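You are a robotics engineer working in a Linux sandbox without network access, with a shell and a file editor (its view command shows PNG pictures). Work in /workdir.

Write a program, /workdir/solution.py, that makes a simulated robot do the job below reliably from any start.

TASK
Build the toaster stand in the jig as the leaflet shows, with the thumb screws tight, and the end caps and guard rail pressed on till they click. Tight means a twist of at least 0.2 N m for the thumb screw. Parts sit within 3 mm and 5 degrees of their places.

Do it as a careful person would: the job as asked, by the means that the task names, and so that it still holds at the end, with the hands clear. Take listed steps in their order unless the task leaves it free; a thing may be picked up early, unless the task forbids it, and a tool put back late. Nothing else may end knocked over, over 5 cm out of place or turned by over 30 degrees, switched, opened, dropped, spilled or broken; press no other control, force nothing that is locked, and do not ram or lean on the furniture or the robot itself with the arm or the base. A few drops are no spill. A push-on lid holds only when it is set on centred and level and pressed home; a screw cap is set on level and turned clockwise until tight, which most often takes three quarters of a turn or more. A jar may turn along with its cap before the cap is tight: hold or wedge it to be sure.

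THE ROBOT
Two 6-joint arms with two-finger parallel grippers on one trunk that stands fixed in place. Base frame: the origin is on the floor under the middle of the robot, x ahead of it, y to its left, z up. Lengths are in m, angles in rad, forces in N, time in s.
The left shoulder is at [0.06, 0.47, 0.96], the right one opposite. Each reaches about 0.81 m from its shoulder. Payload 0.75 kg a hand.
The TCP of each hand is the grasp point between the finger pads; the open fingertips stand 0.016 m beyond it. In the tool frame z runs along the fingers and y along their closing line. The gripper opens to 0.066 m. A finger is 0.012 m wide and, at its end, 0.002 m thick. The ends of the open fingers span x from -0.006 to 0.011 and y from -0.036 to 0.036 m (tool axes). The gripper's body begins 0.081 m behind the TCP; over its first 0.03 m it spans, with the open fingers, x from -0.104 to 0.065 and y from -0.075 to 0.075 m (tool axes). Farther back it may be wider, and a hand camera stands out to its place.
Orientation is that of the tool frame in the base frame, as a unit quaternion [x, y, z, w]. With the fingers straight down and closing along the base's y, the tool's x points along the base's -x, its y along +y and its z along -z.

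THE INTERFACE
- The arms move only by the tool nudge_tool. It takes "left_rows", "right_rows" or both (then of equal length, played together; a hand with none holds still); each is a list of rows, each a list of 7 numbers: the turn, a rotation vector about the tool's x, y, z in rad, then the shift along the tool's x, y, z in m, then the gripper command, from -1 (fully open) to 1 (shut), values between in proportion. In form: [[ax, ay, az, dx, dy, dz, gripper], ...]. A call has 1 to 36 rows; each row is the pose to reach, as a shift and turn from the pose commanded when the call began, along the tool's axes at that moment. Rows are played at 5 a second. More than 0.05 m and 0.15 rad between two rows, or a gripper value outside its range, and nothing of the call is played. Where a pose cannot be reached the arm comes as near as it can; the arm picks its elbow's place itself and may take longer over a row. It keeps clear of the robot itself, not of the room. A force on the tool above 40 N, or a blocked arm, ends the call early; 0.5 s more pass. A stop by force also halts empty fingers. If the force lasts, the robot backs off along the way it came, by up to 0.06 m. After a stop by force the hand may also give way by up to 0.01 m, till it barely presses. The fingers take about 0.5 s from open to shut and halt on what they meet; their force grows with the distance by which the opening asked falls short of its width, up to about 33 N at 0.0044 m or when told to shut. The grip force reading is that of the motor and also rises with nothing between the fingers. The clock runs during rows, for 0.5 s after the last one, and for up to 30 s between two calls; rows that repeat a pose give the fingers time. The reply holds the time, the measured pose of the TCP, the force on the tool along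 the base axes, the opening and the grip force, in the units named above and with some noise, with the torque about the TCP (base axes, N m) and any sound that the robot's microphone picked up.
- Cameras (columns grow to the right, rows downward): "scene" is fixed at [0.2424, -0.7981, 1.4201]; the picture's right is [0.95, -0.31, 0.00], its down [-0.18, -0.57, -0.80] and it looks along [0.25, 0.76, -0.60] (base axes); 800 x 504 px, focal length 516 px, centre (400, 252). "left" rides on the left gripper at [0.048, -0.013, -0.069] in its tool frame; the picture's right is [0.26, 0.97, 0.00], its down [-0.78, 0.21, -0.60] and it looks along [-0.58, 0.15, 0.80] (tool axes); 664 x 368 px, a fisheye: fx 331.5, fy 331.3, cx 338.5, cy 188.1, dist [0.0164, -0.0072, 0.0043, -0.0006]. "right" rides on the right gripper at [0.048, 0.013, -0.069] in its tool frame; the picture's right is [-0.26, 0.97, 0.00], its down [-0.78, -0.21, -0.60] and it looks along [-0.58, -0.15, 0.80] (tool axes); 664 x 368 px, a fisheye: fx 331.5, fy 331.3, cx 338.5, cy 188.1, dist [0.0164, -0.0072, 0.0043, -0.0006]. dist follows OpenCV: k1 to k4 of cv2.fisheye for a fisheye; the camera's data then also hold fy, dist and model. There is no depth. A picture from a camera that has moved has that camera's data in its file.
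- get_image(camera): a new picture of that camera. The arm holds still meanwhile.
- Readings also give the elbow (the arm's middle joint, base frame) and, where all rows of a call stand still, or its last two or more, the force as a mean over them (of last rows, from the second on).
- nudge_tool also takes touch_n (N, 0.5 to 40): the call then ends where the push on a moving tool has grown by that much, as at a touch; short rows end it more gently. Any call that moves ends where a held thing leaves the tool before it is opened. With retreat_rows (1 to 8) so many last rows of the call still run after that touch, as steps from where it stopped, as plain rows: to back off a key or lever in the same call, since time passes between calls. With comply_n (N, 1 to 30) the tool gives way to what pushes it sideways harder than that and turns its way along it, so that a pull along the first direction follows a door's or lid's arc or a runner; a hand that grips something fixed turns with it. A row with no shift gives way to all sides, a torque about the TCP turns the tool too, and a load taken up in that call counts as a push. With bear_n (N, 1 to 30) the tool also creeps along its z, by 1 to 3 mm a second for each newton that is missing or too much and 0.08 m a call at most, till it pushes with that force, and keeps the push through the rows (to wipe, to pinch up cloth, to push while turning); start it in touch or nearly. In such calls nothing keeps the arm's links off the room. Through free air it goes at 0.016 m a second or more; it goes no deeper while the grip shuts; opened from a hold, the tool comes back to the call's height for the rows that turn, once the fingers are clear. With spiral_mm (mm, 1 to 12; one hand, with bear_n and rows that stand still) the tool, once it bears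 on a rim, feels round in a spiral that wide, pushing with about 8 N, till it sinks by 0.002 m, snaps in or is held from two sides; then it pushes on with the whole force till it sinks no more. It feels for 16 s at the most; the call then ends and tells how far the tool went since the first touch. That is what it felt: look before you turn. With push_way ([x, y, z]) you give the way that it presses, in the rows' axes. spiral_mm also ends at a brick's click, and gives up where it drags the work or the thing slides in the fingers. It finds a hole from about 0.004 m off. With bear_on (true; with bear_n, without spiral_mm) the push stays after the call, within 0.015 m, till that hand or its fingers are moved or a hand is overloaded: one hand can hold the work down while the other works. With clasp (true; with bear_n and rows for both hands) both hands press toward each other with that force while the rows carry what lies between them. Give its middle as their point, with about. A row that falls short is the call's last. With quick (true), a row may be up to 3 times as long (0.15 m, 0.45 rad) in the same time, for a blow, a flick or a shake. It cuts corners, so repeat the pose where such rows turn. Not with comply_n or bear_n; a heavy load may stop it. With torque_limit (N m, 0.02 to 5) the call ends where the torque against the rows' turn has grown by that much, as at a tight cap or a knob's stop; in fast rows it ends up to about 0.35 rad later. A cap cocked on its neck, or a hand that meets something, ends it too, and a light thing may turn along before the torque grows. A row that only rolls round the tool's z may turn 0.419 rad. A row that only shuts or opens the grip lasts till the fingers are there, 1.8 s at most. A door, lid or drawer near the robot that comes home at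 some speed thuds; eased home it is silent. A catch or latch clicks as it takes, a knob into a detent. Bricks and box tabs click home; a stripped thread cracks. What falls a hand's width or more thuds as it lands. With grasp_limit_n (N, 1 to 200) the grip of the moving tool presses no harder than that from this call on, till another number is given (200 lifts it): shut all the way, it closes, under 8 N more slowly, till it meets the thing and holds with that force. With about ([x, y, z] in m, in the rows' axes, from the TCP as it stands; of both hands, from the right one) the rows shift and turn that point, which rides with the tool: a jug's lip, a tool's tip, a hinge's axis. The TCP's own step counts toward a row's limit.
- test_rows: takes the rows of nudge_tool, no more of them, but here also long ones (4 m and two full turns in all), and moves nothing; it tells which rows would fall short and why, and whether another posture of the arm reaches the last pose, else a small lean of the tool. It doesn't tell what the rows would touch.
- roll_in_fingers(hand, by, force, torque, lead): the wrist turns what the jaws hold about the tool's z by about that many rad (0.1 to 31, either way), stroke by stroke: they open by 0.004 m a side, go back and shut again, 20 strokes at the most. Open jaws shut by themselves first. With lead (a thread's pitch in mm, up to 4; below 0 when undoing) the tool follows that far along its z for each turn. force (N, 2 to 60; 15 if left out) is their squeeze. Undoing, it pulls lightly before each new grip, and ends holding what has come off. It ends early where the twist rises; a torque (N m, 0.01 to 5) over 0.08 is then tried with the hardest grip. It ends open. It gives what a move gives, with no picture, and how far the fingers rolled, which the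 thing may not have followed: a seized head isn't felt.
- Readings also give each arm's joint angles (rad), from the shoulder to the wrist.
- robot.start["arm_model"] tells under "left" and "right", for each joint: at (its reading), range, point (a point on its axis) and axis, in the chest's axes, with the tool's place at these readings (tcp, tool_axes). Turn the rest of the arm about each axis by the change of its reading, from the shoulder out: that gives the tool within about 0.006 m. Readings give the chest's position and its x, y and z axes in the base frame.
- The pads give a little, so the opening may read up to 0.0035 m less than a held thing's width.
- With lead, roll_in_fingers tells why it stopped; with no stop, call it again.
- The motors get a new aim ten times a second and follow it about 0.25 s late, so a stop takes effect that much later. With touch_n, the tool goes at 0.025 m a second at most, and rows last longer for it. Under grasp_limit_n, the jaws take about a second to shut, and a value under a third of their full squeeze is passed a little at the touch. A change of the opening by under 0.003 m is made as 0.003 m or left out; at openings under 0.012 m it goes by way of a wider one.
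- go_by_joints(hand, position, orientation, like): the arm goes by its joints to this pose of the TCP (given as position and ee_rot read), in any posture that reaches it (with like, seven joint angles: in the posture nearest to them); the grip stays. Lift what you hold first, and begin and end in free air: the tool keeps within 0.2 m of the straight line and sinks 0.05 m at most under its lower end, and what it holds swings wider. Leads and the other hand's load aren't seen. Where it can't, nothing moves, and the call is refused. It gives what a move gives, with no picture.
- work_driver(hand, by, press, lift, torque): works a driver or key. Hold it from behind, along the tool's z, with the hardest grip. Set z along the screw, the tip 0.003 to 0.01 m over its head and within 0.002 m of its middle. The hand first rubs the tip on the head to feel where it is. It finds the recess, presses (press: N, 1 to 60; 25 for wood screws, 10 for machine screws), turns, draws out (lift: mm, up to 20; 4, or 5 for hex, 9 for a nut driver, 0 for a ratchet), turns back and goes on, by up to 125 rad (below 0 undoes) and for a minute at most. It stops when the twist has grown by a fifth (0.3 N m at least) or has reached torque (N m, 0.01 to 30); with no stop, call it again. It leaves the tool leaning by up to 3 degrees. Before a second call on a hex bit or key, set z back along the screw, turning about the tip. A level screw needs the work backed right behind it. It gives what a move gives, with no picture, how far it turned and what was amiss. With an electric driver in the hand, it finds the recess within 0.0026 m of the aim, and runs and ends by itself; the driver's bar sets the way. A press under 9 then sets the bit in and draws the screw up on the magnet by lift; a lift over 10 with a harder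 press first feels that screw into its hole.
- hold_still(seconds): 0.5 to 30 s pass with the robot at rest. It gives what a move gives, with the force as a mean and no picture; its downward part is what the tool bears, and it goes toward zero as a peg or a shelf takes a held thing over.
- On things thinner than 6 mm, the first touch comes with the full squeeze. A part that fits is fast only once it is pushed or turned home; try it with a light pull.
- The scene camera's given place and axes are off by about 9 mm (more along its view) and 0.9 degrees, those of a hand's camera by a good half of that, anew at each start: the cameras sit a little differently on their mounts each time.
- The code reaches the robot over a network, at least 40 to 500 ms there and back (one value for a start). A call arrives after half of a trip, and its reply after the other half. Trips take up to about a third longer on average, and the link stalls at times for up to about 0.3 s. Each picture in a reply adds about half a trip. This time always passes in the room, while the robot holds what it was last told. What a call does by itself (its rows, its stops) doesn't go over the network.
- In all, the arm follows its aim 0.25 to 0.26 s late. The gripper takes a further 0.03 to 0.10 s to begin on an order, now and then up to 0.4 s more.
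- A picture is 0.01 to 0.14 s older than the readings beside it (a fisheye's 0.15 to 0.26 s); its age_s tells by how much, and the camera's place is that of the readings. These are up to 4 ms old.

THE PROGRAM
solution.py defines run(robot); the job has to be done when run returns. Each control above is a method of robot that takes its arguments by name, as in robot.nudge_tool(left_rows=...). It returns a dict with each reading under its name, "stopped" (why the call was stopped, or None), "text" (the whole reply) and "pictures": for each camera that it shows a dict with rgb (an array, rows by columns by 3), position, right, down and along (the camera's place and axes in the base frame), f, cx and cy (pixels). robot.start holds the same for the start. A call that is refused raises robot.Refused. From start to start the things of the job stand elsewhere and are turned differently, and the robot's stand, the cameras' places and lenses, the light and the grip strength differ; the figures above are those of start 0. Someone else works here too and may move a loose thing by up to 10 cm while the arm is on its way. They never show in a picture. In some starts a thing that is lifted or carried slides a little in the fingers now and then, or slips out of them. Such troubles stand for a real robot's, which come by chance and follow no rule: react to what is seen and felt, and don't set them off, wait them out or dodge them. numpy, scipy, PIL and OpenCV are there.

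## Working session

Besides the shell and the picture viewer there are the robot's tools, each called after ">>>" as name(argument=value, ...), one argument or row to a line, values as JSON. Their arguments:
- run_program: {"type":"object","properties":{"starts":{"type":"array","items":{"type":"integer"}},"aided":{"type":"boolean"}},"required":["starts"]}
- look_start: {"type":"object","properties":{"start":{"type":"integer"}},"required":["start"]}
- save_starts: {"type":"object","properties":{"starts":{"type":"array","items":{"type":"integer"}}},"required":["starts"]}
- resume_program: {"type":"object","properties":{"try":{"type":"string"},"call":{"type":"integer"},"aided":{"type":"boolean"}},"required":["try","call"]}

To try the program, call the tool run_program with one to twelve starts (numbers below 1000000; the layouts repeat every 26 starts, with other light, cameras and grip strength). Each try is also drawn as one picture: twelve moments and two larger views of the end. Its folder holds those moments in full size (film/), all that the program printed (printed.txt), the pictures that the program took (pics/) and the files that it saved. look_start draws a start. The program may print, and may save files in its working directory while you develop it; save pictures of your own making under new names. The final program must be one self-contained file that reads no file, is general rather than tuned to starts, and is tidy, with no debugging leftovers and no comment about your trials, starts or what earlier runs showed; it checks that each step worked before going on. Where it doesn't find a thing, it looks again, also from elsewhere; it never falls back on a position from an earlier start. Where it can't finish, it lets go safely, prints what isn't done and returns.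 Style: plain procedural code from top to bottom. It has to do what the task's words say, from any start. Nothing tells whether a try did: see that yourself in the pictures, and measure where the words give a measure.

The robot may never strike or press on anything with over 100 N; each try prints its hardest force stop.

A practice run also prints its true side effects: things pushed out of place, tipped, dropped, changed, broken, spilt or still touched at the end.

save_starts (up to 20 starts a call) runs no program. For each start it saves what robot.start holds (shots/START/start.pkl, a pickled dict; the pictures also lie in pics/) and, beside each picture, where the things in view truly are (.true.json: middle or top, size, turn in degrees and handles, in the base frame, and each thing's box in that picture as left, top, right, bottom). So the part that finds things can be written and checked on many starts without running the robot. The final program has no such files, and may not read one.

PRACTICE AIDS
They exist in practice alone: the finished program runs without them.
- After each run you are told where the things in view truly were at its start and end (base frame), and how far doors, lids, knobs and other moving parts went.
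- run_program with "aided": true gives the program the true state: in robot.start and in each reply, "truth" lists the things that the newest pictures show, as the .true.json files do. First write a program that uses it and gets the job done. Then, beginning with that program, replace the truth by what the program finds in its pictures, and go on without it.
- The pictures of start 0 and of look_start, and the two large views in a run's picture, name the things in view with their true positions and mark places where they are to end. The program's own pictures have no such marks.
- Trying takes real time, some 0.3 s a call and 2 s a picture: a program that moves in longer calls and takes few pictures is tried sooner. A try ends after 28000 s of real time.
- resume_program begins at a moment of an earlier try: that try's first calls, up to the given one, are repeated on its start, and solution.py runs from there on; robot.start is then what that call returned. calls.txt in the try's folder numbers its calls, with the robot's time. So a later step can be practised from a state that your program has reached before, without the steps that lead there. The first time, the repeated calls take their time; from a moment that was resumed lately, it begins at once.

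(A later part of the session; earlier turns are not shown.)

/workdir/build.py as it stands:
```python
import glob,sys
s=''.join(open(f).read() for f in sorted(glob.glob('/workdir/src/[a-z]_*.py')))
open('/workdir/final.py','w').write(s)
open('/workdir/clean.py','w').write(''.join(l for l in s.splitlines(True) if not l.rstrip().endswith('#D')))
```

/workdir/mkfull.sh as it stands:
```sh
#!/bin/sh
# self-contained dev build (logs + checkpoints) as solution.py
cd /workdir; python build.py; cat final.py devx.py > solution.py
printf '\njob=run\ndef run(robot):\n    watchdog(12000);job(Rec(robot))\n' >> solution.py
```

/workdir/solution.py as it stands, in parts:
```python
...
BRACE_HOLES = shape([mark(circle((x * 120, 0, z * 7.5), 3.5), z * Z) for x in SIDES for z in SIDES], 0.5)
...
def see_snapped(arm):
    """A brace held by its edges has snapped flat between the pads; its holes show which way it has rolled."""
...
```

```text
front left end cap: it does not go in
front left end cap: it does not go in
front left end cap: it does not go in
front left end cap: it does not go in
front left end cap: it does not go in
front left end cap: it does not go in
front left end cap: it does not go in
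front left end cap: it does not go in
front left end cap: it does not go in
front left end cap: it does not go in
front left end cap: it does not go in
front left end cap: it does not go in
front left end cap: it does not go in
front left end cap: it does not go in
front left end cap: it does not go in
front left end cap: it does not go in
front left end cap: it does not go in
front left end cap: it does not go in
front left end cap: it does not go in
front left end cap: it does not go in
front left end cap: it does not go in
front left end cap: it does not go in
front left end cap: it does not go in
front left end cap: it does not go in
front left end cap: it does not go in
front left end cap: it does not go in
front left end cap: it does not go in
front left end cap: it does not go in
front left end cap: it does not go in
front left end cap: it does not go in
front left end cap: it does not go in
front left end cap: it does not go in
front left end cap: it does not go in
front left end cap: it does not go in
front left end cap: it does not go in
Not done: front left end cap, rail step, hook step

start 137: the program ran to its end; ended at 658 s after 304 calls; force stops 1, the hardest at 40 N; side effects: ts shelf is still touched; picture: runs/038_start137/film.png
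truly, at the start (base frame, m): assembly jig middle [0.553, -0.19, 0.764], turned -90.0 degrees; side frame middle [0.468, -0.56, 0.851], turned 90.0 degrees; side frame middle [0.468, -0.625, 0.851], turned 90.0 degrees; cross brace middle [0.546, -0.374, 0.747], turned 1.0 degrees; cross brace middle [0.468, -0.462, 0.764], turned 0.0 degrees; cross brace middle [0.468, -0.506, 0.764], turned 0.0 degrees; steel shelf middle [0.473, 0.122, 0.77], turned 0.0 degrees; utensil hook middle [0.363, -0.041, 0.754], turned 150.0 degrees; utensil hook middle [0.374, -0.145, 0.784], turned 37.0 degrees; utensil hook middle [0.368, -0.19, 0.784], turned -90.0 degrees; utensil hook middle [0.368, -0.24, 0.784], turned -92.0 degrees; utensil hook middle [0.369, -0.27, 0.754], turned -102.0 degrees; guard rail middle [0.473, 0.265, 0.781], turned 0.0 degrees; thumb screw middle [0.311, -0.037, 0.77], turned -90.0 degrees; end cap middle [0.311, -0.222, 0.758], turned -90.0 degrees; thumb screw middle [0.311, -0.083, 0.77], turned -90.0 degrees
truly, at the end (base frame, m): assembly jig middle [0.553, -0.19, 0.764], turned -90.0 degrees; side frame middle [0.553, -0.059, 0.855], turned -90.0 degrees; side frame middle [0.553, -0.319, 0.854], turned 90.0 degrees; cross brace middle [0.614, -0.189, 0.809], turned -90.0 degrees; cross brace middle [0.554, -0.189, 0.809], turned 90.0 degrees; cross brace middle [0.494, -0.189, 0.809], turned 90.0 degrees; steel shelf middle [0.551, -0.18, 0.967], turned -85.0 degrees; utensil hook middle [0.363, -0.041, 0.754], turned 150.0 degrees; utensil hook middle [0.374, -0.145, 0.784], turned 37.0 degrees; utensil hook middle [0.368, -0.19, 0.784], turned -90.0 degrees; utensil hook middle [0.368, -0.24, 0.784], turned -92.0 degrees; guard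 rail middle [0.473, 0.265, 0.781], turned 0.0 degrees; thumb screw middle [0.311, -0.037, 0.77], turned -90.0 degrees; end cap middle [0.311, -0.222, 0.758], turned -90.0 degrees; thumb screw middle [0.311, -0.083, 0.77], turned -90.0 degrees; end cap middle [0.311, -0.264, 0.758], turned -90.0 degrees
shelf: it has turned in the fingers
shelf: it is out of reach
shelf: it is out of reach
shelf: it is out of reach
shelf: it is out of reach
shelf: it is out of reach
shelf: it is out of reach
shelf: it is out of reach
shelf: it is out of reach
shelf: it is out of reach
shelf: it is out of reach
shelf: it is out of reach
shelf: it is out of reach
shelf: it is out of reach
shelf: it is out of reach
shelf: it is out of reach
shelf: it is out of reach
shelf: it is out of reach
shelf: it is out of reach
shelf: it is out of reach
shelf: it is out of reach
shelf: it is out of reach
shelf: it is out of reach
shelf: it is out of reach
shelf: it is out of reach
shelf: it is out of reach
shelf: it is out of reach
shelf: it is out of reach
shelf: it is out of reach
shelf: it is out of reach
shelf: it is out of reach
shelf: it is out of reach
shelf: it is out of reach
shelf: it is out of reach
shelf: it is out of reach
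shelf: it is out of reach
shelf: it is out of reach
shelf: it is out of reach
shelf: it is out of reach
shelf: it is out of reach
shelf: it is out of reach
shelf: it is out of reach
right hand: it is out of reach
Not done: shelf, screw step, cap step, rail step, hook step

start 112: the program crashed; ended at 618 s after 238 calls; force stops 0; side effects: ts brace1 is still touched; picture: runs/038_start112/film.png
truly, at the start (base frame, m): assembly jig middle [0.603, -0.14, 0.764], turned -90.0 degrees; side frame middle [0.518, -0.51, 0.851], turned 90.0 degrees; side frame middle [0.518, -0.575, 0.851], turned 90.0 degrees; cross brace middle [0.518, -0.368, 0.764], turned 0.0 degrees; cross brace middle [0.518, -0.412, 0.764], turned 0.0 degrees; cross brace middle [0.518, -0.456, 0.764], turned 0.0 degrees; steel shelf middle [0.525, 0.167, 0.77], turned 0.0 degrees; utensil hook middle [0.415, -0.002, 0.754], turned 93.0 degrees; utensil hook middle [0.412, -0.281, 0.754], turned -39.0 degrees; utensil hook middle [0.42, -0.134, 0.754], turned -131.0 degrees; utensil hook middle [0.418, -0.19, 0.784], turned -90.0 degrees; utensil hook middle [0.418, -0.24, 0.784], turned -90.0 degrees; guard rail middle [0.526, 0.31, 0.781], turned 0.0 degrees; thumb screw middle [0.361, 0.013, 0.77], turned -90.0 degrees; end cap middle [0.361, -0.172, 0.758], turned -90.0 degrees; thumb screw middle [0.38, -0.012, 0.758], turned 76.0 degrees
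truly, at the end (base frame, m): assembly jig middle [0.603, -0.14, 0.764], turned -90.0 degrees; side frame middle [0.603, -0.01, 0.854], turned -90.0 degrees; side frame middle [0.603, -0.27, 0.854], turned 90.0 degrees; cross brace middle [0.518, -0.368, 0.764], turned 0.0 degrees; cross brace middle [0.673, -0.144, 0.831], turned -90.0 degrees; cross brace middle [0.575, -0.14, 0.759], turned 90.0 degrees; steel shelf middle [0.484, 0.185, 0.77], turned -1.0 degrees; utensil hook middle [0.415, -0.002, 0.754], turned 93.0 degrees; utensil hook middle [0.412, -0.281, 0.754], turned -39.0 degrees; utensil hook middle [0.42, -0.134, 0.754], turned -131.0 degrees; utensil hook middle [0.418, -0.19, 0.784], turned -90.0 degrees; utensil hook middle [0.418, -0.24, 0.784], turned -90.0 degrees; guard rail middle [0.526, 0.31, 0.781], turned 0.0 degrees; thumb screw middle [0.361, 0.013, 0.77], turned -90.0 degrees; end cap middle [0.361, -0.172, 0.758], turned -90.0 degrees; thumb screw middle [0.38, -0.012, 0.758], turned 76.0 degrees
back cross brace: it has slipped out of the fingers
Traceback (most recent call last):
  File "solution.py", line 3607, in run
    watchdog(12000);job(Rec(robot))
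                    ~~~^^^^^^^^^^^^
  File "solution.py", line 3430, in run
    if build() and inspect():
       ~~~~~^^
  File "solution.py", line 3385, in build
    if free and not move_parts(kind, free if kind == "hook" else free[:1]):
                    ~~~~~~~~~~^^^^^^^^^^^^^^^^^^^^^^^^^^^^^^^^^^^^^^^^^^^^
  File "solution.py", line 3304, in move_parts
    take_leg(thing, plan)
    ~~~~~~~~^^^^^^^^^^^^^
  File "solution.py", line 3282, in take_leg
    mount(plan)
    ~~~~~^^^^^^
  File "solution.py", line 3227, in mount
    set_in(arm, seat, turns)
    ~~~~~~^^^^^^^^^^^^^^^^^^
  File "solution.py", line 2907, in set_in
    gauge(arm, seat)
    ~~~~~^^^^^^^^^^^
  File "solution.py", line 2813, in gauge
    see_held(arm, views)
    ~~~~~~~~^^^^^^^^^^^^
  File "solution.py", line 2487, in see_held
    see_snapped(arm)
    ~~~~~~~~~~~^^^^^
  File "solution.py", line 2475, in see_snapped
    holes = [np.array([lay_on([view], BRACE_HOLES, T, size_of(0.1, 0.7), thing_hulls(thing))[2:] for view in views]) for T in options]
                       ~~~~~~^^^^^^^^^^^^^^^^^^^^^^^^^^^^^^^^^^^^^^^^^^^^^^^^^^^^^^^^^^^^^^^
  File "solution.py", line 964, in lay_on
    seen = outlines(step, 4)
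  File "solution.py", line 959, in outlines
    pieces = blockers and joined(gather([(form, moved(T, step))]), blockers)
                                 ~~~~~~^^^^^^^^^^^^^^^^^^^^^^^^^^
  File "solution.py", line 226, in gather
    middles=np.vstack([carry(T, f.middles) for f, T in placed]),
                       ~~~~~^^^^^^^^^^^^^^
  File "solution.py", line 60, in carry
    return np.asarray(points, float) @ T[:3, :3].T + T[:3, 3]
           ~~~~~~~~~~~~~~~~~~~~~~~~~~^~~~~~~~~~~~~
ValueError: matmul: Input operand 1 has a mismatch in its core dimension 0, with gufunc signature (n?,k),(k,m?)->(n?,m?) (size 3 is different from 0)

start 106: the program crashed; ended at 691 s after 259 calls; force stops 0; side effects: ts brace1 is still touched; picture: runs/038_start106/film.png
truly, at the start (base frame, m): assembly jig middle [0.603, -0.09, 0.764], turned -90.0 degrees; side frame middle [0.518, -0.46, 0.851], turned 90.0 degrees; side frame middle [0.518, -0.525, 0.851], turned 90.0 degrees; cross brace middle [0.518, -0.318, 0.764], turned 0.0 degrees; cross brace middle [0.518, -0.362, 0.764], turned 0.0 degrees; cross brace middle [0.518, -0.406, 0.764], turned 0.0 degrees; steel shelf middle [0.523, 0.222, 0.77], turned 0.0 degrees; utensil hook middle [0.386, 0.034, 0.754], turned -34.0 degrees; utensil hook middle [0.43, 0.065, 0.754], turned -173.0 degrees; utensil hook middle [0.397, -0.109, 0.754], turned 111.0 degrees; utensil hook middle [0.435, -0.262, 0.754], turned 125.0 degrees; utensil hook middle [0.396, -0.176, 0.754], turned 69.0 degrees; guard rail middle [0.523, 0.365, 0.781], turned 0.0 degrees; thumb screw middle [0.342, 0.068, 0.758], turned -127.0 degrees; end cap middle [0.361, -0.122, 0.758], turned -90.0 degrees; thumb screw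 middle [0.399, -0.032, 0.758], turned 95.0 degrees
truly, at the end (base frame, m): assembly jig middle [0.6, -0.092, 0.764], turned -90.0 degrees; side frame middle [0.6, 0.039, 0.854], turned -90.0 degrees; side frame middle [0.599, -0.222, 0.854], turned 90.0 degrees; cross brace middle [0.513, -0.286, 0.747], turned 1.0 degrees; cross brace middle [0.664, -0.094, 0.852], turned 90.0 degrees; cross brace middle [0.518, -0.406, 0.764], turned 0.0 degrees; steel shelf middle [0.482, 0.241, 0.77], turned -1.0 degrees; utensil hook middle [0.386, 0.034, 0.754], turned -34.0 degrees; utensil hook middle [0.43, 0.066, 0.754], turned -173.0 degrees; utensil hook middle [0.397, -0.109, 0.754], turned 111.0 degrees; utensil hook middle [0.445, -0.272, 0.756], turned 90.0 degrees; utensil hook middle [0.396, -0.176, 0.754], turned 69.0 degrees; guard rail middle [0.523, 0.365, 0.781], turned 0.0 degrees; thumb screw middle [0.342, 0.068, 0.758], turned -127.0 degrees; end cap middle [0.361, -0.122, 0.758], turned -90.0 degrees; thumb screw middle [0.399, -0.031, 0.758], turned 96.0 degrees
back cross brace: it has slipped out of the fingers
Traceback (most recent call last):
  File "solution.py", line 3607, in run
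    watchdog(12000);job(Rec(robot))
                    ~~~^^^^^^^^^^^^
  File "solution.py", line 3430, in run
    if build() and inspect():
       ~~~~~^^
  File "solution.py", line 3385, in build
    if free and not move_parts(kind, free if kind == "hook" else free[:1]):
                    ~~~~~~~~~~^^^^^^^^^^^^^^^^^^^^^^^^^^^^^^^^^^^^^^^^^^^^
  File "solution.py", line 3304, in move_parts
    take_leg(thing, plan)
    ~~~~~~~~^^^^^^^^^^^^^
  File "solution.py", line 3282, in take_leg
    mount(plan)
    ~~~~~^^^^^^
  File "solution.py", line 3227, in mount
    set_in(arm, seat, turns)
    ~~~~~~^^^^^^^^^^^^^^^^^^
  File "solution.py", line 2907, in set_in
    gauge(arm, seat)
    ~~~~~^^^^^^^^^^^
  File "solution.py", line 2813, in gauge
    see_held(arm, views)
    ~~~~~~~~^^^^^^^^^^^^
  File "solution.py", line 2487, in see_held
    see_snapped(arm)
    ~~~~~~~~~~~^^^^^
  File "solution.py", line 2475, in see_snapped
    holes = [np.array([lay_on([view], BRACE_HOLES, T, size_of(0.1, 0.7), thing_hulls(thing))[2:] for view in views]) for T in options]
                       ~~~~~~^^^^^^^^^^^^^^^^^^^^^^^^^^^^^^^^^^^^^^^^^^^^^^^^^^^^^^^^^^^^^^^
  File "solution.py", line 964, in lay_on
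    seen = outlines(step, 4)
  File "solution.py", line 959, in outlines
    pieces = blockers and joined(gather([(form, moved(T, step))]), blockers)
                                 ~~~~~~^^^^^^^^^^^^^^^^^^^^^^^^^^
  File "solution.py", line 226, in gather
    middles=np.vstack([carry(T, f.middles) for f, T in placed]),
                       ~~~~~^^^^^^^^^^^^^^
  File "solution.py", line 60, in carry
    return np.asarray(points, float) @ T[:3, :3].T + T[:3, 3]
           ~~~~~~~~~~~~~~~~~~~~~~~~~~^~~~~~~~~~~~~
ValueError: matmul: Input operand 1 has a mismatch in its core dimension 0, with gufunc signature (n?,k),(k,m?)->(n?,m?) (size 3 is different from 0)

start 114: the program ran to its end; ended at 3241 s after 1327 calls; force stops 20, the hardest at 40 N; side effects: ts guard is still touched; picture: runs/038_start114/film.png
truly, at the start (base frame, m): assembly jig middle [0.553, -0.24, 0.764], turned -90.0 degrees; side frame middle [0.468, -0.61, 0.851], turned 90.0 degrees; side frame middle [0.468, -0.675, 0.851], turned 90.0 degrees; cross brace middle [0.468, -0.468, 0.764], turned 0.0 degrees; cross brace middle [0.468, -0.512, 0.764], turned 0.0 degrees; cross brace middle [0.468, -0.556, 0.764], turned 0.0 degrees; steel shelf middle [0.473, 0.072, 0.77], turned 0.0 degrees; utensil hook middle [0.359, -0.227, 0.754], turned 81.0 degrees; utensil hook middle [0.368, -0.19, 0.784], turned -92.0 degrees; utensil hook middle [0.373, -0.102, 0.754], turned 161.0 degrees; utensil hook middle [0.368, -0.29, 0.784], turned -90.0 degrees; utensil hook middle [0.373, -0.403, 0.754], turned 101.0 degrees; guard rail middle [0.473, 0.215, 0.781], turned 0.0 degrees; thumb screw middle [0.308, -0.053, 0.749], turned 61.0 degrees; end cap middle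 [0.311, -0.272, 0.758], turned -90.0 degrees; thumb screw middle [0.285, -0.13, 0.758], turned -128.0 degrees
truly, at the end (base frame, m): assembly jig middle [0.53, -0.269, 0.768], turned -98.0 degrees; side frame middle [0.55, -0.138, 0.855], turned -98.0 degrees; side frame middle [0.511, -0.395, 0.861], turned 82.0 degrees; cross brace middle [0.59, -0.277, 0.813], turned -98.0 degrees; cross brace middle [0.53, -0.268, 0.813], turned 82.0 degrees; cross brace middle [0.471, -0.259, 0.813], turned 82.0 degrees; steel shelf middle [0.525, -0.264, 0.935], turned -99.0 degrees; utensil hook middle [0.356, -0.226, 0.758], turned 125.0 degrees; utensil hook middle [0.37, -0.19, 0.787], turned -93.0 degrees; utensil hook middle [0.374, -0.102, 0.756], turned 168.0 degrees; utensil hook middle [0.367, -0.29, 0.786], turned -92.0 degrees; utensil hook middle [0.362, -0.403, 0.756], turned 128.0 degrees; guard rail middle [0.589, -0.27, 0.963], turned -110.0 degrees; thumb screw middle [0.466, -0.397, 0.94], turned -96.0 degrees; end cap middle [0.612, -0.418, 0.963], turned 173.0 degrees; thumb screw middle [0.596, -0.133, 0.934], turned -99.0 degrees
shelf: things are not where they were
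shelf: it has turned in the fingers
shelf: it cannot be set in as it is held
shelf: it has turned in the fingers
back right thumb screw: it is not in its seat
back right thumb screw: it does not go in
back left thumb screw: it is not where it was
front left end cap: it is not where it was
guard rail: it has slipped out of the fingers
Not done: guard rail, hook step
```

```bash
cd /workdir; rm -rf runs/038*/pics
cat L.sh; for s in 121 137; do echo == $s; grep -n -v -e '^[0-9]* [0-9/]* find' runs/038_start$s/log.txt | awk '/PLAN.*shelf/{f=1} f' | grep -v 'out of reach' | awk '/CK shelf/{c++} c>=1' | head -70 | cut -c1-200; done
```

```text
#!/bin/bash
# L.sh RUN from to [extra grep -v pattern]
awk -v a=$2 -v b=$3 '$1>=a && $1<=b' /workdir/runs/$1/log.txt | grep -v -E "bring|find | CK |doubt|${4:-@@@}" | sed -E 's/^([0-9]+) [0-9]+\/[0-9]+/\1/; s/ cross brace//; s/ thumb screw//' | cut -c1-${W:-125}
== 121
292:312 809/96 CK shelf
293:312 810/96 PLAN shelf 6 hand over 9.48 l t66 az-68 m5 [-97  -1  24] -> r t14 az22 m9 [-83 -29   9]  0
294:317 822/97 held 0.74 1050.0 [-0.2 -0.5 0.1 0.2 -0.1 -0.1] op 14.8
295:317 822/97 view left (0.78 454) 
296:317 822/97 view right (0.68 579) 
297:319 828/97 before shelf 6 (0.86 461) 
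298:320 829/97 bring 1.76 -1.07
299:321 831/97 bring 0.37 1.48
300:322 832/97 before shelf 6 (0.87 414) 
301:323 833/97 bring 2.91 -2.34
302:324 834/97 bring 3.80 2.07
303:325 836/97 bring 3.26 0.49
304:326 837/97 shut 15.3 of 18.0
305:330 844/98 held 0.72 242.0 [0.0 0.0 0.0 -0.1 0.0 0.1] op 13.0
306:330 844/98 view right (0.71 240) 
307:330 844/98 CK shelf
308:330 844/98 PLAN shelf 6 direct 3.20 r t13 az20 m5 [-81 -33   9] -> r t86 az1 m9 [-81 -33   9] shelf 0
309:332 853/98 CK hover
310:336 865/99 held far 0.79 764.0 [-0.4 -2.6 -5.7 3.4 -10.6 5.1]
311:336 865/99 held 0.56 822.0 [4.1 1.2 -0.7 0.5 -0.9 0.9] op 13.3
312:336 865/99 view right (0.87 222) 
313:336 865/99 view left (0.76 557) 
314:336 865/99 doubt 0.76
315:338 872/99 view left (0.86 423) 
316:338 872/99 doubt 0.53
317:339 874/99 bring 8.54 -19.9
318:340 877/99 bring 7.77 -11.3
319:341 879/99 bring 3.62 -7.35
320:342 880/99 bring 1.66 -7.41
321:343 882/99 bring 3.51 -7.62
322:344 887/99 sink 6.00 is 25.6 5.39 15.6
323:345 894/99 wiggled 25.9
324:346 901/99 wiggled 25.8
325:350 907/100 held far 0.80 756.0 [-8.8 2.1 -1.3 -5.2 -1.8 -7.7]
326:350 907/100 held 0.40 740.0 [7.0 7.1 -1.1 4.1 -3.0 -0.6] op 16.4
327:350 907/100 view right (0.78 320) 
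328:350 907/100 view left (0.80 440) 
329:350 907/100 doubt 0.62
330:352 913/100 view left (0.78 596) 
331:352 913/100 doubt 0.47
332:352 913/100 TROUBLE it has turned in the fingers
333:352 913/100 CK shelf
334:352 913/100 PLAN shelf 6 direct 1.32 r t85 az7 m5 [-76 -31   8] -> r t86 az9 m9 [-76 -31   8] shelf 0
335:353 916/100 CK hover
336:356 922/101 held far 0.73 903.0 [-4.3 1.6 -1.5 0.6 -1.7 -5.0]
337:356 922/101 held 0.69 897.0 [4.5 8.8 -9.8 2.5 -3.6 -6.2] op 18.7
338:356 922/101 view right (0.66 343) 
339:356 922/101 view left (0.66 527) 
340:356 922/101 doubt 0.55
341:356 922/101 doubt 0.55
342:357 925/101 bring 7.69 -9.26
343:358 928/101 bring 7.30 -8.51
344:359 930/101 !! nudge_tool stopped in row 5 (right hand): the force on the tool passed its limit at 40 N (the readings are from after the stop); the commanded pose is now the measured one ()
345:360 932/101 sink 6.00 is 28.4 4.38 13.0
346:364 940/102 held far 0.48 745.0 [6.2 -5.1 3.4 -4.9 3.6 10.1]
347:364 940/102 held 0.42 973.0 [2.6 11.5 -13.1 3.3 -4.3 -6.9] op 12.2
348:366 948/103 held far 0.47 1321.0 [5.2 -5.2 4.8 -6.4 6.9 9.5]
349:366 948/103 held 0.39 1561.0 [2.6 11.5 -13.1 3.3 -4.3 -6.9] op 12.2
350:368 958/105 held far 0.81 1501.0 [11.3 -1.9 -4.5 0.1 -10.6 7.3]
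351:368 958/105 held 0.40 1875.0 [2.6 11.5 -13.1 3.3 -4.3 -6.9] op 12.2
352:368 958/105 view right (0.88 274) 
353:368 958/106 view left (0.40 346) 
354:368 958/106 view left (0.52 519) 
355:368 958/106 view left (0.85 468) 
356:368 958/106 doubt 0.65
357:370 965/106 view left (0.76 353) 
358:370 965/106 doubt 0.51
359:370 965/106 TROUBLE it has turned in the fingers
360:370 965/106 CK shelf
361:370 965/106 PLAN none
== 137
247:260 636/66 CK shelf
248:260 637/66 PLAN shelf 6 hand over 10.12 l t65 az-79 m5 [-97  -2  23] -> r t18 az18 m9 [-82  39   9]  0
249:265 649/67 held 0.74 737.0 [0.2 -0.7 -0.1 -0.3 -0.7 -0.4] op 14.7
250:265 649/67 view left (0.73 452) 
251:265 649/67 view right (0.82 284) 
252:267 654/68 before shelf 6 (0.79 514) 
253:268 655/68 bring 0.45 -0.46
254:269 656/68 before shelf 6 (0.80 476) 
255:270 657/68 bring 0.60 -0.32
256:271 658/68 shut 15.3 of 18.0
257:275 664/68 held far 0.78 168.0 [8.7 0.3 0.1 1.6 14.2 -4.5]
258:275 664/68 held 0.58 196.0 [0.0 -0.0 -0.0 -0.0 -0.0 0.0] op 13.0
259:278 670/69 held far 0.79 552.0 [8.8 -2.9 -1.5 6.6 14.5 -2.5]
260:278 670/69 held 0.53 595.0 [0.0 0.0 -0.0 -0.0 -0.0 -0.1] op 13.0
261:278 670/69 view right (0.83 123) 
262:278 670/69 view left (0.77 433) 
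263:278 670/69 CK shelf
264:278 670/69 PLAN shelf 6 direct 3.28 r t17 az14 m5 [-80  39   6] -> r t82 az-18 m9 [-80  39   6] shelf 0
265:279 677/69 CK hover
266:282 684/70 held 0.78 633.0 [8.3 -2.4 3.6 -1.0 -4.1 2.7] op 12.8
267:282 684/70 view right (0.88 129) 
268:282 684/70 view left (0.73 506) 
269:282 684/70 doubt 0.87
270:285 696/70 view left (0.78 530) 
271:285 696/70 doubt 0.60
272:286 698/70 bring 3.21 -18.8
273:287 700/70 bring 4.50 -14.4
274:288 703/70 bring 2.48 -11.8
275:289 705/70 bring 1.41 -8.91
276:290 707/70 bring 1.18 -7.88
277:291 709/70 sink 6.00 is 24.3 1.38 13.7
278:292 716/70 wiggled 25.0
279:293 717/70 !! nudge_tool stopped in row 3 (right hand): the force on the tool passed its limit at 40 N (the readings are from after the stop); the commanded pose is now the measured one ()
280:293 717/70 wiggled 25.3
281:297 723/70 held 0.74 667.0 [8.0 -7.6 4.1 -1.5 -4.0 0.6] op 12.4
282:297 723/71 view right (0.84 123) 
283:297 723/71 view left (0.76 522) 
284:297 723/71 doubt 0.75
285:300 737/71 view left (0.49 493) 
286:300 737/71 doubt 0.75
287:302 741/71 view left (0.50 414) 
288:302 741/71 TROUBLE it has turned in the fingers
289:302 741/71 CK shelf
290:302 741/71 PLAN none
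292:302 741/71 CK shelf
293:302 741/71 PLAN none
295:302 741/71 CK shelf
296:302 741/71 PLAN none
298:302 741/71 CK shelf
299:302 741/71 PLAN none
301:302 742/71 CK shelf
302:302 742/71 PLAN none
304:302 742/71 CK shelf
305:302 742/71 PLAN none
307:302 742/71 CK shelf
308:302 742/71 PLAN none
310:302 742/71 CK shelf
311:302 742/71 PLAN none
313:302 742/71 CK shelf
314:302 742/72 PLAN none
316:302 742/72 CK shelf
317:302 742/72 PLAN none
319:302 742/72 CK shelf
320:302 742/72 PLAN none
322:302 742/72 CK shelf
323:302 743/72 PLAN none
325:302 743/72 CK shelf
326:302 743/72 PLAN none
328:302 743/72 CK shelf
329:302 743/72 PLAN none
```

```bash
cd /workdir; cat src/j_grasp.py
```

```text
# ---------------------------------------------------------------- choosing grips

MARGINS, LEAST_MARGIN = (0.009, 0.005), 0.0028
BACK_OFF = 0.04
PICK_LIFTS = {"frame": 0.04, "brace": 0.035, "shelf": 0.04, "screw": 0.035, "cap": 0.03, "rail": 0.04, "hook": 0.035}
GRIPS = {}


def pinches(centre, closing, approach, width, tilts, depths, cost=0.0):
    """Grips across a place of a thing (mm), leaning by each tilt about the closing line, either way round."""
    found = []
    for tilt, side, depth in itertools.product(tilts, SIDES, depths):
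        R = axes_from(turn(closing * tilt * DEG) @ approach, side * closing)
        found.append((pose((centre - R @ (3, 0, depth)) * MM, R), width * MM, cost + 0.012 * max(depth - 6, 0) ** 2))
    return found


def pinches_of(kind):
    fan, half, ring = range(-90, 91, 10), range(-60, 61, 15), range(-180, 180, 10)
    if kind == "jig":
        return [pinches((-POST_X, y * FRAME_Y, z), axis, -Z, 28, fan, [6, 10]) for y in SIDES for z in (32, 39) for axis in (X, Y)]
    if kind == "frame":
        top = [pinches((x, 0, 162.5), Y, -Z, 15, fan, [3]) for x in range(-60, 61, 15)]
        return top + [pinches((x, 0, 162.5), Z, y * Y, 15, half, [3], 0.5) for x in (-65, -22, 22, 65) for y in SIDES]
    if kind == "brace":
        flat = [pinches((x, 0, 0), Y, -Z, 15, np.arange(-60, 61, 7.5), [6, 10]) for x in range(-60, 61, 10)]
        corners = [pinches((x, 0, 0), turn(X * roll * DEG) @ Y, turn(X * roll * DEG) @ -Z, 21.1, range(-40, 41, 10), [4, 7],
                           0.8 + (x / 60) ** 2) for x in range(-80, 81, 20) for roll in (-50, -41, 41, 50)]
        return flat + corners + [pinches((x, 0, 5), Y, -Z, 15, [0], [13], 2.0) for x in (-20, 0, 20)]
    if kind == "shelf":
        tilts = (*range(-25, 26, 5), -60, -45, -35, 35, 45, 60)
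        pocket = [pinches((-97.3, 0, z), X, -Z, 14.6, tilts, [9], 0.15 * (z - 13)) for z in (13, 14, 15)]
        return pocket + [pinches((-91, y, 9), Z, X, 18, half, [-8]) for y in (-38, -32, -25, 25, 32, 38)]
    if kind == "rail":
        return [pinches((x, 0, 61), turn(X * roll * DEG) @ Y, turn(X * roll * DEG) @ -Z, 6, half, [6, 14],
                        0.4 * (abs(roll) < 40) + (x / 80) ** 2) for x in range(-60, 61, 30) for roll in range(-90, 91, 15)]
    if kind == "screw":
        knob = [pinches((0, 0, 21), turn(Z * a * DEG) @ X, -Z, 25.2, ring, [6, 10]) for a in range(0, 180, 15)]
        brim = [pinches((10.5 * np.cos(a), 10.5 * np.sin(a), 21), Z, -np.array([np.cos(a), np.sin(a), 0]), 12, [0], [14.5], 1.2)
                for a in np.arange(0, 360, 10) * DEG]
        return knob + brim + [pinches((0, 0, 7), axis, -Z, 14, ring, [10], 1.5) for axis in (X, Y)]
    if kind == "cap":
        sides = [pinches((0, 0, 10), axis, -Z, 21.8, ring, [8, 11]) for axis in (X, Y)]
        corners = [pinches((0, 0, z), turn(Z * a * DEG) @ X, -Z, 30.4, range(-85, 86, 5), [7, 11], 0.8 + 0.05 * (z + abs(a % 90 - 45)))
                   for a in (35, 45, 55, 125, 135, 145) for z in (10, 14)]
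        return sides + corners + [pinches((0, 0, 9), Z, X, 18, range(0, 360, 15), [9], 1.0)]
    head = [pinches((-5, 0, z), axis, -Z, width, ring, [9, 11, 13], 0.15 * (z - 7)) for axis, width in ((X, 19.2), (Y, 13.8)) for z in (7, 9)]
    shank = [pinches((-11, 0, -25), turn(Z * a * DEG) @ X, -Z, 3, range(0, 360, 20), [13], 1.5) for a in range(0, 180, 30)]
    ends = [pinches((x, y, -1.75), Z, X, 29.5, ring, [12], 0.7 - 0.1 * x + 0.1 * abs(y)) for x in (0, -3) for y in (-2.5, 0, 2.5)]
    brink = [pinches((-5, 0, z), X, side * Y, 19.2, range(-40, 41, 10), [17.5], 0.5) for side in SIDES for z in (5, 8)]
    return head + shank + ends + brink + [pinches((-17, 0, -38), Y, Z, 3, range(0, 360, 15), [9], 1.0)]


def grips_of(kind):
    """The poses of the tool on a thing, in the thing's axes, with their widths and how little each is liked."""
    if kind not in GRIPS:
        tools, widths, costs = map(np.array, zip(*itertools.chain(*pinches_of(kind))))
        clear = np.ones(len(tools), bool)
        for arm, back in itertools.product(world.arms.values(), (0, 0.012, 0.025)):
            balls = hand_at(arm, backed(tools, back), widths + 2 * MARGINS[-1])
            clear &= gap_to(balls.reshape(-1, 4), FORMS[kind], np.eye(4)).reshape(len(tools), -1).min(1) > 1.5 * MM
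        GRIPS[kind] = Record(tools=tools[clear], widths=widths[clear], costs=costs[clear])
    return GRIPS[kind]


def backed(T, distance):
    return T @ pose((0, 0, -distance))


def raised(T, height):
    return pose(height * Z) @ T


def drawn_forth(T):
    """The shelf's pose when it has been drawn toward the robot and away from the frame beside it."""
    ahead = carry(inverse(things_of("jig")[0].pose), T[:3, 3])[0]
    return T @ pose((0.018, -np.clip(ahead + 0.121, 0.04, 0.06) * np.sign(T[0, 1]), 0))


def tipping(T):
    """The shelf's poses as the side with the pockets is raised about the other, and then all of it."""
    starts = [T @ pose((-0.018 * min(1, k / 5), 0, 0)) for k in range(17)]
    poses = [turned(start, 4 * k * DEG * T[:3, 1], carry(start, (0.085, 0, 0))) for k, start in enumerate(starts)]
    return np.array(poses + [raised(poses[-1], 0.04)])


def hand_at(arm, tools, openings):
    """The balls of a hand for many poses, each with its own opening."""
    balls = placed_balls(tools, hand_balls(arm, 0))
    sides = np.repeat([0.5, -0.5, 0], [len(FINGER_BALLS), len(FINGER_BALLS), len(body_balls(1))])
    balls[..., :3] += sides[:, None] * (tools[:, :3, 1] * openings[:, None])[:, None]
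    return balls


def reach_cost(arm, mass, *stages):
    """How hard it is for an arm to take a load through poses that lie near each other; infinite if it can't."""
    q = joints_for(arm, np.array(stages), true_shoulder(arm)) - arm.errors[OFFSETS]
    room = leeway(q).min(0)
    cost = 0.6 * ramp(room, 0.3, 0) ** 2 + 1.2 * ramp(q[0, ..., 2], 1.2, 0.42) ** 2 + 0.5 * ramp(q[0, ..., 4], 0.6, 0.15)
    usable = (room > 0.04 - 0.025 * world.boldness) & (np.ptp(q, axis=0).max(-1) < 1) & (q[0, ..., 2] > least_bend(mass))
    return np.where(usable, cost + ramp(q[0, ..., 2] - least_bend(mass), 0.4, 0) ** 2, np.inf)


def way_cost(thing, a, b):
    """How long the way between joint angles is; on a very long one the shelf would be rolled over."""
    return (0.5 + 8 * thing.mass) * joint_span(a, b) + 20 * (thing.kind == "shelf") * ramp(np.abs(a - b).max(-1), 2.3, 3)


def room_cost(arm, tools, widths, lift, placed):
    """How tight it is for the hand to get to these poses and lift from them, and the margin to open the fingers by."""
    def gap(chosen, poses, openings):
        return np.concatenate([room_gap(hand_at(arm, poses[part], openings[part]), placed)
                               for part in np.array_split(chosen, len(chosen) // 300 + 1)]) + 0.8 * MM * world.boldness

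    margins = np.array(MARGINS + (LEAST_MARGIN,) * (world.boldness > 0))
    gaps, free = np.full((len(margins), len(tools)), -1.0), np.arange(len(tools))
    for k in reversed(range(len(margins))):
        gaps[k, free] = gap(free, tools, widths + 2 * margins[k])
        free = free[gaps[k, free] > 0]
    free = np.nonzero(gaps[-1] > 0)[0]
    if len(free):
        links = chain(arm, joints_for(arm, tools[free], true_shoulder(arm)), true_shoulder(arm))
        others = [room_gap(link_balls(links), placed) - 8 * MM]
        others += [gap(free, backed(tools, back), widths + 2 * margins[-1]) for back in (0.012, 0.025, BACK_OFF)]
        others += [gap(free, raised(tools, share * lift), widths) for share in (0, 0.5, 1)]
        gaps[:, free] = np.minimum(gaps[:, free], np.min(others, 0))
    costs = np.where(gaps > 0.3 * MM, 2.5 * ramp(gaps, 7 * MM, 0) ** 2 + 0.3 * ramp(gaps, 0.025, 0), np.inf)
    costs += np.array([0, 0.3, 1.8])[:len(margins), None]
    return costs.min(0), margins[costs.argmin(0)]


def costs_at(arm, thing, grips, poses, lift, chosen=None, load=None):
    """For each pose of a thing and each grip, how hard it is to take it or leave it there, and the fingers' margin."""
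    poses = np.array(poses)[:, None]
    tools = poses @ grips.tools
    costs = reach_cost(arm, thing.mass if load is None else load, tools, raised(tools, lift), backed(tools, BACK_OFF))
    costs += weight_cost(thing, poses, grips.tools)
    if chosen is not None:
        costs[:, ~chosen] = np.inf
    margins, (i, k) = np.zeros(costs.shape), np.nonzero(costs < 9)
    if len(i):
        keys = np.round(np.column_stack([tools[i, k, :3].reshape(-1, 12), grips.widths[k]]) * 2000 + 0.123)
        _, first, same = np.unique(keys, axis=0, return_index=True, return_inverse=True)
        yielding = [other for other in world.things if world.boldness > 1 and other.kind in SMALL and not other.done]
        room, margin = room_cost(arm, tools[i, k][first], grips.widths[k][first], lift, obstacles([thing, *yielding]))
        margins[i, k] = margin[same]
        costs[i, k] += room[same]
    return np.where(margins > 0, costs, np.inf), margins


def lies_loose(thing):
    """Whether it is a small thing that does not stand in a hole."""
    places = usual_places(thing.kind) if thing.kind in ("screw", "hook") else []
    return thing.kind in SMALL and not thing.lodged and all(apart_from(place(thing), T) > 4 * MM for T in places)


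def costs_of_taking(arm, thing, grips):
    """For each grip, how hard it is to take a thing from where it rests, the fingers' margin and the joints after it."""
    T, lift = place(thing), 0.003 if thing.kind == "shelf" or lies_loose(thing) else PICK_LIFTS[thing.kind]
    (costs,), (margins,) = costs_at(arm, thing, grips, [T], lift, load=min(thing.mass, 0.2))
    if thing.kind == "brace" and not thing.lodged:
        costs[grips.widths > 16 * MM] = np.inf
    if thing.kind == "shelf":
        tools, T = tipping(T)[:, None] @ grips.tools, tipping(T)[-1]
        costs += reach_cost(arm, 0.2, tools[:-1], tools[1:]).max(0) + reach_cost(arm, thing.mass, tools[-1]) - 1
        gaps = np.min([room_gap(hand_at(arm, each, grips.widths), obstacles([thing])) for each in tools[2::2]], 0)
        costs += np.where(grips.widths < 16 * MM, 9 * ramp(gaps, 0.008, 0), np.inf)
    return Record(costs=costs + grips.costs, margins=margins, q=readings_for(arm, T @ grips.tools))


def costs_of_leaving(arm, thing, grips, goals, lift, chosen=None):
    """For each grip, how hard it is to leave a thing at the easiest of some goals, that goal, the margin and the joints."""
    poses = np.array([goal.pose for goal in goals])
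    costs, margins = costs_at(arm, thing, grips, poses, lift, chosen)
    costs += [[goal.cost] for goal in goals]
    if thing.kind == "shelf":
        costs[:, grips.widths < 16 * MM] = np.inf
    best = costs.argmin(0)
    return Record(costs=costs.min(0), goals=[goals[k] for k in best], margins=margins[best, np.arange(len(best))],
                  q=readings_for(arm, poses[best] @ grips.tools))


def grip_of(arm, grips, k, margin):
    return Record(arm=arm, tool=grips.tools[k], width=grips.widths[k], cost=grips.costs[k], margin=margin)


def cheapest(plans):
    return min((plan for plan in plans if plan and np.isfinite(plan.cost)), key=lambda plan: plan.cost, default=None)


def drawing_plan(thing, poses, chosen=None):
    """The easiest grip by which to draw a thing through some poses without lifting it, or None."""
    grips, plans = grips_of(thing.kind), []
    for arm in world.arms.values():
        costs, margins = costs_at(arm, thing, grips, poses, 0.006, chosen, load=0.2)
        total = costs.sum(0) + grips.costs
        grip = grip_of(arm, grips, total.argmin(), margins[:, total.argmin()].min())
        plans.append(Record(way="draw", cost=total.min(), first=grip, last=grip, to=Record(pose=poses[-1])))
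    return cheapest(plans)


def raking_plan(thing):
    """The easiest way to drag a thing out of a nook under the tips of the shut fingers, or None."""
    T, placed, plans = place(thing), obstacles([thing]), []
    middle = carry(T, (-0.005, 0, 0.0065)) if thing.kind == "hook" else middle_of(thing.form, T)
    top, balls = np.append(middle[:2], carry(T, thing.form.corners)[:, 2].max()), placed_balls(raised(T, 2 * MM), thing.form.balls)
    shifts = 0.03 * spin(np.arange(24) * np.pi / 12, 2)[:, :, 0]
    moving = balls + np.pad(shifts, ((0, 0), (0, 1)))[:, None, None] * np.linspace(0.25, 1, 4)[:, None, None]
    probes = np.pad((top + shifts)[:, None] + np.outer((0.005, 0.02, 0.035, 0.05), Z), ((0, 0), (0, 0), (0, 1)))
    merits = gaps_to(probes.reshape(-1, 4), placed).reshape(len(shifts), -1).mean(1) + 2 * np.minimum(room_gap(moving, placed), 0).sum(1)
    shift = shifts[np.argmax(merits - np.maximum(place(things_of("jig")[0])[0, 3] - 0.25 - (top + shifts)[:, 0], 0))]
    tools = [pose(top, turn(a * DEG * Z) @ turn(tilt * DEG * axis) @ turn(np.pi * Y)) @ pose((-0.004, 0, -0.016))
             for a in range(0, 360, 15) for tilt in range(-50, 51, 10) for axis in (X, Y)]
    for arm in world.arms.values():
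        touching = np.array(tools)
        tips = hand_at(arm, touching, np.zeros(len(tools)))
        touching[:, :3, 3] += top - tips[np.arange(len(tools)), (tips[..., 2] - tips[..., 3]).argmin(1), :3] + MM * Z
        ends = pose(shift) @ touching
        costs = reach_cost(arm, 0, touching, ends, backed(touching, BACK_OFF)) + RANDOM.random(len(tools)) + touching[:, 2, 2]
        for poses in (touching, ends):
            costs += room_cost(arm, poses, np.full(len(tools), -2 * LEAST_MARGIN), 0.005, placed)[0]
        grip = Record(arm=arm, tool=inverse(T) @ touching[costs.argmin()], margin=0)
        plans.append(Record(way="rake", cost=20 + costs.min(), first=grip, last=grip, to=Record(pose=shifted(T, shift))))
    return cheapest(plans)


def some_of(costs, count):
    """A mixed choice of the cheaper grips, as a mask."""
    chosen = np.zeros(len(costs), bool)
    chosen[np.argsort(costs - RANDOM.gumbel(size=len(costs)))[:count]] = True
    return chosen & np.isfinite(costs)


def hands_apart(giver, taker, grips, a, b):
    """For pairs of grips on one thing, how near the two hands come to each other."""
    sets = []
    for arm, chosen in ((giver, a), (taker, b)):
        openings = grips.widths[chosen] + 2 * MARGINS[-1]
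        balls = hand_at(arm, grips.tools[chosen], openings - MARGINS[-1])[:, ::2]
        sets.append((balls, hand_at(arm, backed(grips.tools[chosen], 0.015), openings)[:, 1::2]))
    ours, theirs = (np.concatenate(pair, 1).astype(np.float32) for pair in sets)
    flat = theirs.reshape(-1, 4)
    return np.array([((cdist(flat[:, :3], balls[:, :3]) - balls[:, 3]).min(1) - flat[:, 3]).reshape(len(b), -1).min(1)
                     for balls in ours])


def hand_over_plan(thing, grips, giver, start, end):
    """The cheapest way to pass a thing to the other hand: its cost, both grips' numbers and the pose in the air."""
    taker = other_arm(giver)
    a, b = (np.nonzero(some_of(each.costs, 45 if thing.mass < HEAVY else 14))[0] for each in (start, end))
    if not len(a) or not len(b):
        return np.inf, None, None, None
    gaps = hands_apart(giver, taker, grips, a, b)
    pairs = start.costs[a, None] + end.costs[b] + np.where(gaps > 3 * MM, 2 * ramp(gaps, 0.025, 0) ** 2, np.inf)
    count = min(5000, 1200000 // pairs.size, 60000 // len(a))
    poses = np.tile(np.eye(4), (count, 1, 1, 1))
    if thing.kind == "shelf":
        yaws, leans, rolls = RANDOM.uniform((25, 60, -10), (120, 90, 10), (count, 3)).T * DEG
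        poses[:, 0, :3, :3] = spin(-giver.sign * yaws, 2) @ spin(leans, 1) @ spin(rolls, 2)
        poses[:, 0, :3, 3] = RANDOM.uniform((0.24, -0.08, 0.98), (0.38, 0.08, 1.2), (count, 3))
    else:
        leans = Rotation.from_rotvec(RANDOM.normal(size=(count, 3)) * (1, 1, 0) * (0.8 if thing.mass < 0.08 else 0.1))
        poses[:, 0, :3, :3] = spin(RANDOM.uniform(-np.pi, np.pi, count), 2) @ leans.as_matrix()
        poses[:, 0, :3, 3] = RANDOM.uniform((0.3, -0.15, 0.9), (0.52, 0.15, 1.15), (count, 3))
    poses[:, 0, :3, 3] -= poses[:, 0, :3, :3] @ grips.tools[a, :3, 3].mean(0)
    poses = poses[room_gap(placed_balls(poses[:, 0], thing.form.balls), obstacles([thing])) > 0.03]
    ours, theirs = (reach_cost(arm, min(thing.mass, 0.42), poses @ tools, backed(poses @ tools, BACK_OFF))
                    + care * weight_cost(thing, poses, tools) + way_cost(thing, readings_for(arm, poses @ tools), q)
                    for arm, tools, q, care in ((giver, grips.tools[a], start.q[a], 3 + 30 * (thing.kind == "shelf")),
                                                (taker, grips.tools[b], end.q[b], 3)))
    total = pairs + ours[:, :, None] + theirs[:, None] + 2 * poses[:, :, 2, 3, None] - 2
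    for h, i, k in zip(*np.unravel_index(np.argsort(total, None)[:300:3], total.shape)):
        if np.isfinite(total[h, i, k]):
            balls = [arm_balls(arm, true_links(arm, readings_for(arm, poses[h, 0] @ grips.tools[n])), 0.03)
                     for arm, n in ((giver, a[i]), (taker, b[k]))]
            forearms = min(ball_gap(balls[0][-6:], balls[1]), ball_gap(balls[1][-6:], balls[0]))
            if min(forearms, room_gap(np.vstack(balls), obstacles([thing]))) > 0.025:
                return total[h, i, k], a[i], b[k], poses[h, 0]
    return np.inf, None, None, None


def floor_spots():
    """Points on the small tray's floor and on the mounted shelf, where a small thing can be laid."""
    grids = {"small tray": ((8, 24, 40), range(-145, 146, 29), [8.4]), "shelf": ((-55, -25, 5), range(-96, 97, 32), [4])}
    floors = things_of("small tray") + mounted("shelf")
    return [spot for floor in floors for spot in carry(place(floor), np.multiply(list(itertools.product(*grids[floor.kind])), MM))]


def laid_at(thing, spots, turns):
    """Poses of a thing, turned so, with its middle over these spots and its lowest point on them; and the room round it."""
    corners = thing.form.corners @ np.swapaxes(turns, 1, 2)
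    poses = np.tile(np.eye(4), (len(spots), 1, 1))
    poses[:, :3, :3], poses[:, :3, 3] = turns, spots - (corners.min(1) + np.ptp(corners, axis=1) * (0.5, 0.5, 0))
    above, beside = (room_gap(placed_balls(raised(poses, height), thing.form.balls), obstacles([thing])) for height in (0.012, 0.004))
    return poses, above, beside


def stations_for(thing):
    """Free poses in which a brace can be laid on its tray, or a small thing on a floor, to be taken anew."""
    others = [(other.form, place(other)) for other in world.things if other.kind == thing.kind and not in_hand(other)]
    rests = {"cap": [np.eye(3), turn(np.pi / 2 * X), turn(-np.pi / 2 * X), turn(np.pi / 2 * Y), turn(-np.pi / 2 * Y)],
             "hook": RESTS["hook"][1:], "screw": [turn(69 * DEG * axis) for axis in (X, Y, -X, -Y)]}.get(thing.kind)
    poses, spots = [], np.array(floor_spots())
    if thing.kind == "brace" and not thing.lodged:
        poses = [T @ pose(R=turn(yaw * Z)) for T in usual_places("brace") for yaw in (0, np.pi)]
    elif rests and len(spots):
        turns = spin(RANDOM.uniform(0, 2 * np.pi, 700), 2) @ np.array(rests)[RANDOM.integers(len(rests), size=700)]
        poses, above, beside = laid_at(thing, spots[RANDOM.integers(len(spots), size=700)], turns)
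        poses = poses[(above > 9 * MM) & (beside > 2 * MM)][:130]
    return [Record(pose=T, seat=None, cost=2.0 * thing.moves + 3 * (thing.kind == "hook" and T[2, 2] < -0.9)) for T in poses
            if not others or room_gap(placed_balls(T, thing.form.balls), others) > 8 * MM]


def stops_on_the_way(thing, grips, stops, ends):
    """Those of some resting places from which a thing goes most easily to its goal, with the cost of that."""
    poses = [stop.pose for stop in stops]
    onward = np.min([(costs_at(arm, thing, grips, poses, 0.03, some_of(ends[arm.name].costs, 25))[0] + ends[arm.name].costs).min(1)
                     for arm in world.arms.values()], 0)
    return [Record(**{**vars(stops[k]), "pose": raised(stops[k].pose, drop), "cost": stops[k].cost + onward[k] + 250 * drop})
            for k in np.argsort(onward)[:40] if np.isfinite(onward[k])
            for drop in ((0, 0.003, 0.007) if in_hand(thing) and not stops[k].seat else (0,))]


def plan_move(thing, goals, lodgings, shunned):
    """The next leg of the easiest way of a thing to one of its goals, or None: two grips and what lies between."""
    grips, arms, holder = grips_of(thing.kind), list(world.arms.values()), in_hand(thing)
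    if holder:
        grips = joined(Record(tools=inverse(thing.pose)[None], widths=[holder.width], costs=[holder.grip_cost]), grips)
    starts, ends, plans = {}, {}, []
    for arm in arms:
        if holder:
            costs = np.where((np.arange(len(grips.costs)) == 0) & (arm is holder), grips.costs, np.inf)
            starts[arm.name] = Record(costs=costs, margins=np.full(len(costs), MARGINS[-1]), q=np.tile(arm.q, (len(costs), 1)))
        else:
            starts[arm.name] = costs_of_taking(arm, thing, grips)
        ends[arm.name] = costs_of_leaving(arm, thing, grips, goals, DEPTHS[thing.kind] + 0.012)
        ends[arm.name].costs += 2 * grips.costs
        for grip in shunned:
            if grip.arm is arm and arm is not holder:
                (ends if holder else starts)[arm.name].costs += 2 * ramp(abs(grips.tools - grip.tool).max((1, 2)), 0.6, 0)
    if not any(np.isfinite(end.costs).any() for end in ends.values()):
        return None
    if not any(np.isfinite(start.costs).any() for start in starts.values()):
        return raking_plan(thing) if world.boldness and thing.raked < 3 and thing.kind in (*SMALL, "brace") else None

    def carrying(way, arm, end, more):
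        start = starts[arm.name]
        total = start.costs + end.costs + way_cost(thing, start.q, end.q) + more
        k = total.argmin()
        return Record(way=way, cost=total[k], first=grip_of(arm, grips, k, start.margins[k]),
                      last=grip_of(arm, grips, k, end.margins[k]), to=end.goals[k])

    def handing(arm, end):
        cost, a, b, T = hand_over_plan(thing, grips, arm, starts[arm.name], end)
        if T is not None:
            return Record(way="hand over", cost=cost + (3 if thing.kind in SMALL else 1.5), to=Record(pose=T),
                          first=grip_of(arm, grips, a, starts[arm.name].margins[a]), last=grip_of(other_arm(arm), grips, b, end.margins[b]))

    def good_enough():
        return cheapest(plans) and cheapest(plans).cost < 3 + 2 * bool(holder)

    plans += [carrying("direct", arm, ends[arm.name], -grips.costs) for arm in arms]
    if not good_enough():
        plans += [handing(arm, ends[other_arm(arm).name]) for arm in arms]
    stops = [] if good_enough() or not goals[0].seat else stations_for(thing) + lodgings
    stops = stops and stops_on_the_way(thing, grips, stops, ends)
    if stops:
        plans += [carrying("stop", arm, costs_of_leaving(arm, thing, grips, stops, 0.03, some_of(starts[arm.name].costs, 40)), 0)
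                  for arm in arms]
    if stops and not cheapest(plans):
        chosen = some_of(grips.costs, 250)
        plans += [handing(arm, costs_of_leaving(other_arm(arm), thing, grips, stops[:20], 0.03, chosen)) for arm in arms]
    if world.boldness and not holder and thing.kind in SMALL:
        anyhow = {name: Record(**vars(start), goals=goals[:1] * len(grips.costs)) for name, start in starts.items()}
        plans += [carrying("set aside", arm, anyhow[arm.name], 15) for arm in arms]
    return cheapest(plans)
```

```bash
cd /workdir; cat lg.py; ls runs/038_start121/snap | sort -n | awk -F. '$1>=315' | tr '\n' ' '; python lg.py 038_start121 336 338 350 352
```

```text
# lg.py RUN n1 n2 ... (or RUN:n) : sheet of snaps
import sys,cv2,numpy as np
run=None;ims=[]
for a in sys.argv[1:]:
    if 'start' in a: run=a;continue
    ims.append(cv2.imread(f'/workdir/runs/{run}/snap/{a}.jpg'))
n=len(ims);size=(830,460) if n<=2 else (700,388) if n<=4 else (560,310)
ims=[cv2.resize(i,size,interpolation=cv2.INTER_AREA) for i in ims if i is not None]
c=2 if len(ims)<=4 else 3
while len(ims)%c: ims.append(ims[0]*0)
cv2.imwrite('/workdir/v/c.png',np.vstack([np.hstack(ims[i:i+c]) for i in range(0,len(ims),c)]))
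317.jpg 319.jpg 322.jpg 330.jpg 336.jpg 338.jpg 350.jpg 352.jpg 356.jpg 364.jpg 366.jpg 368.jpg 370.jpg 
```

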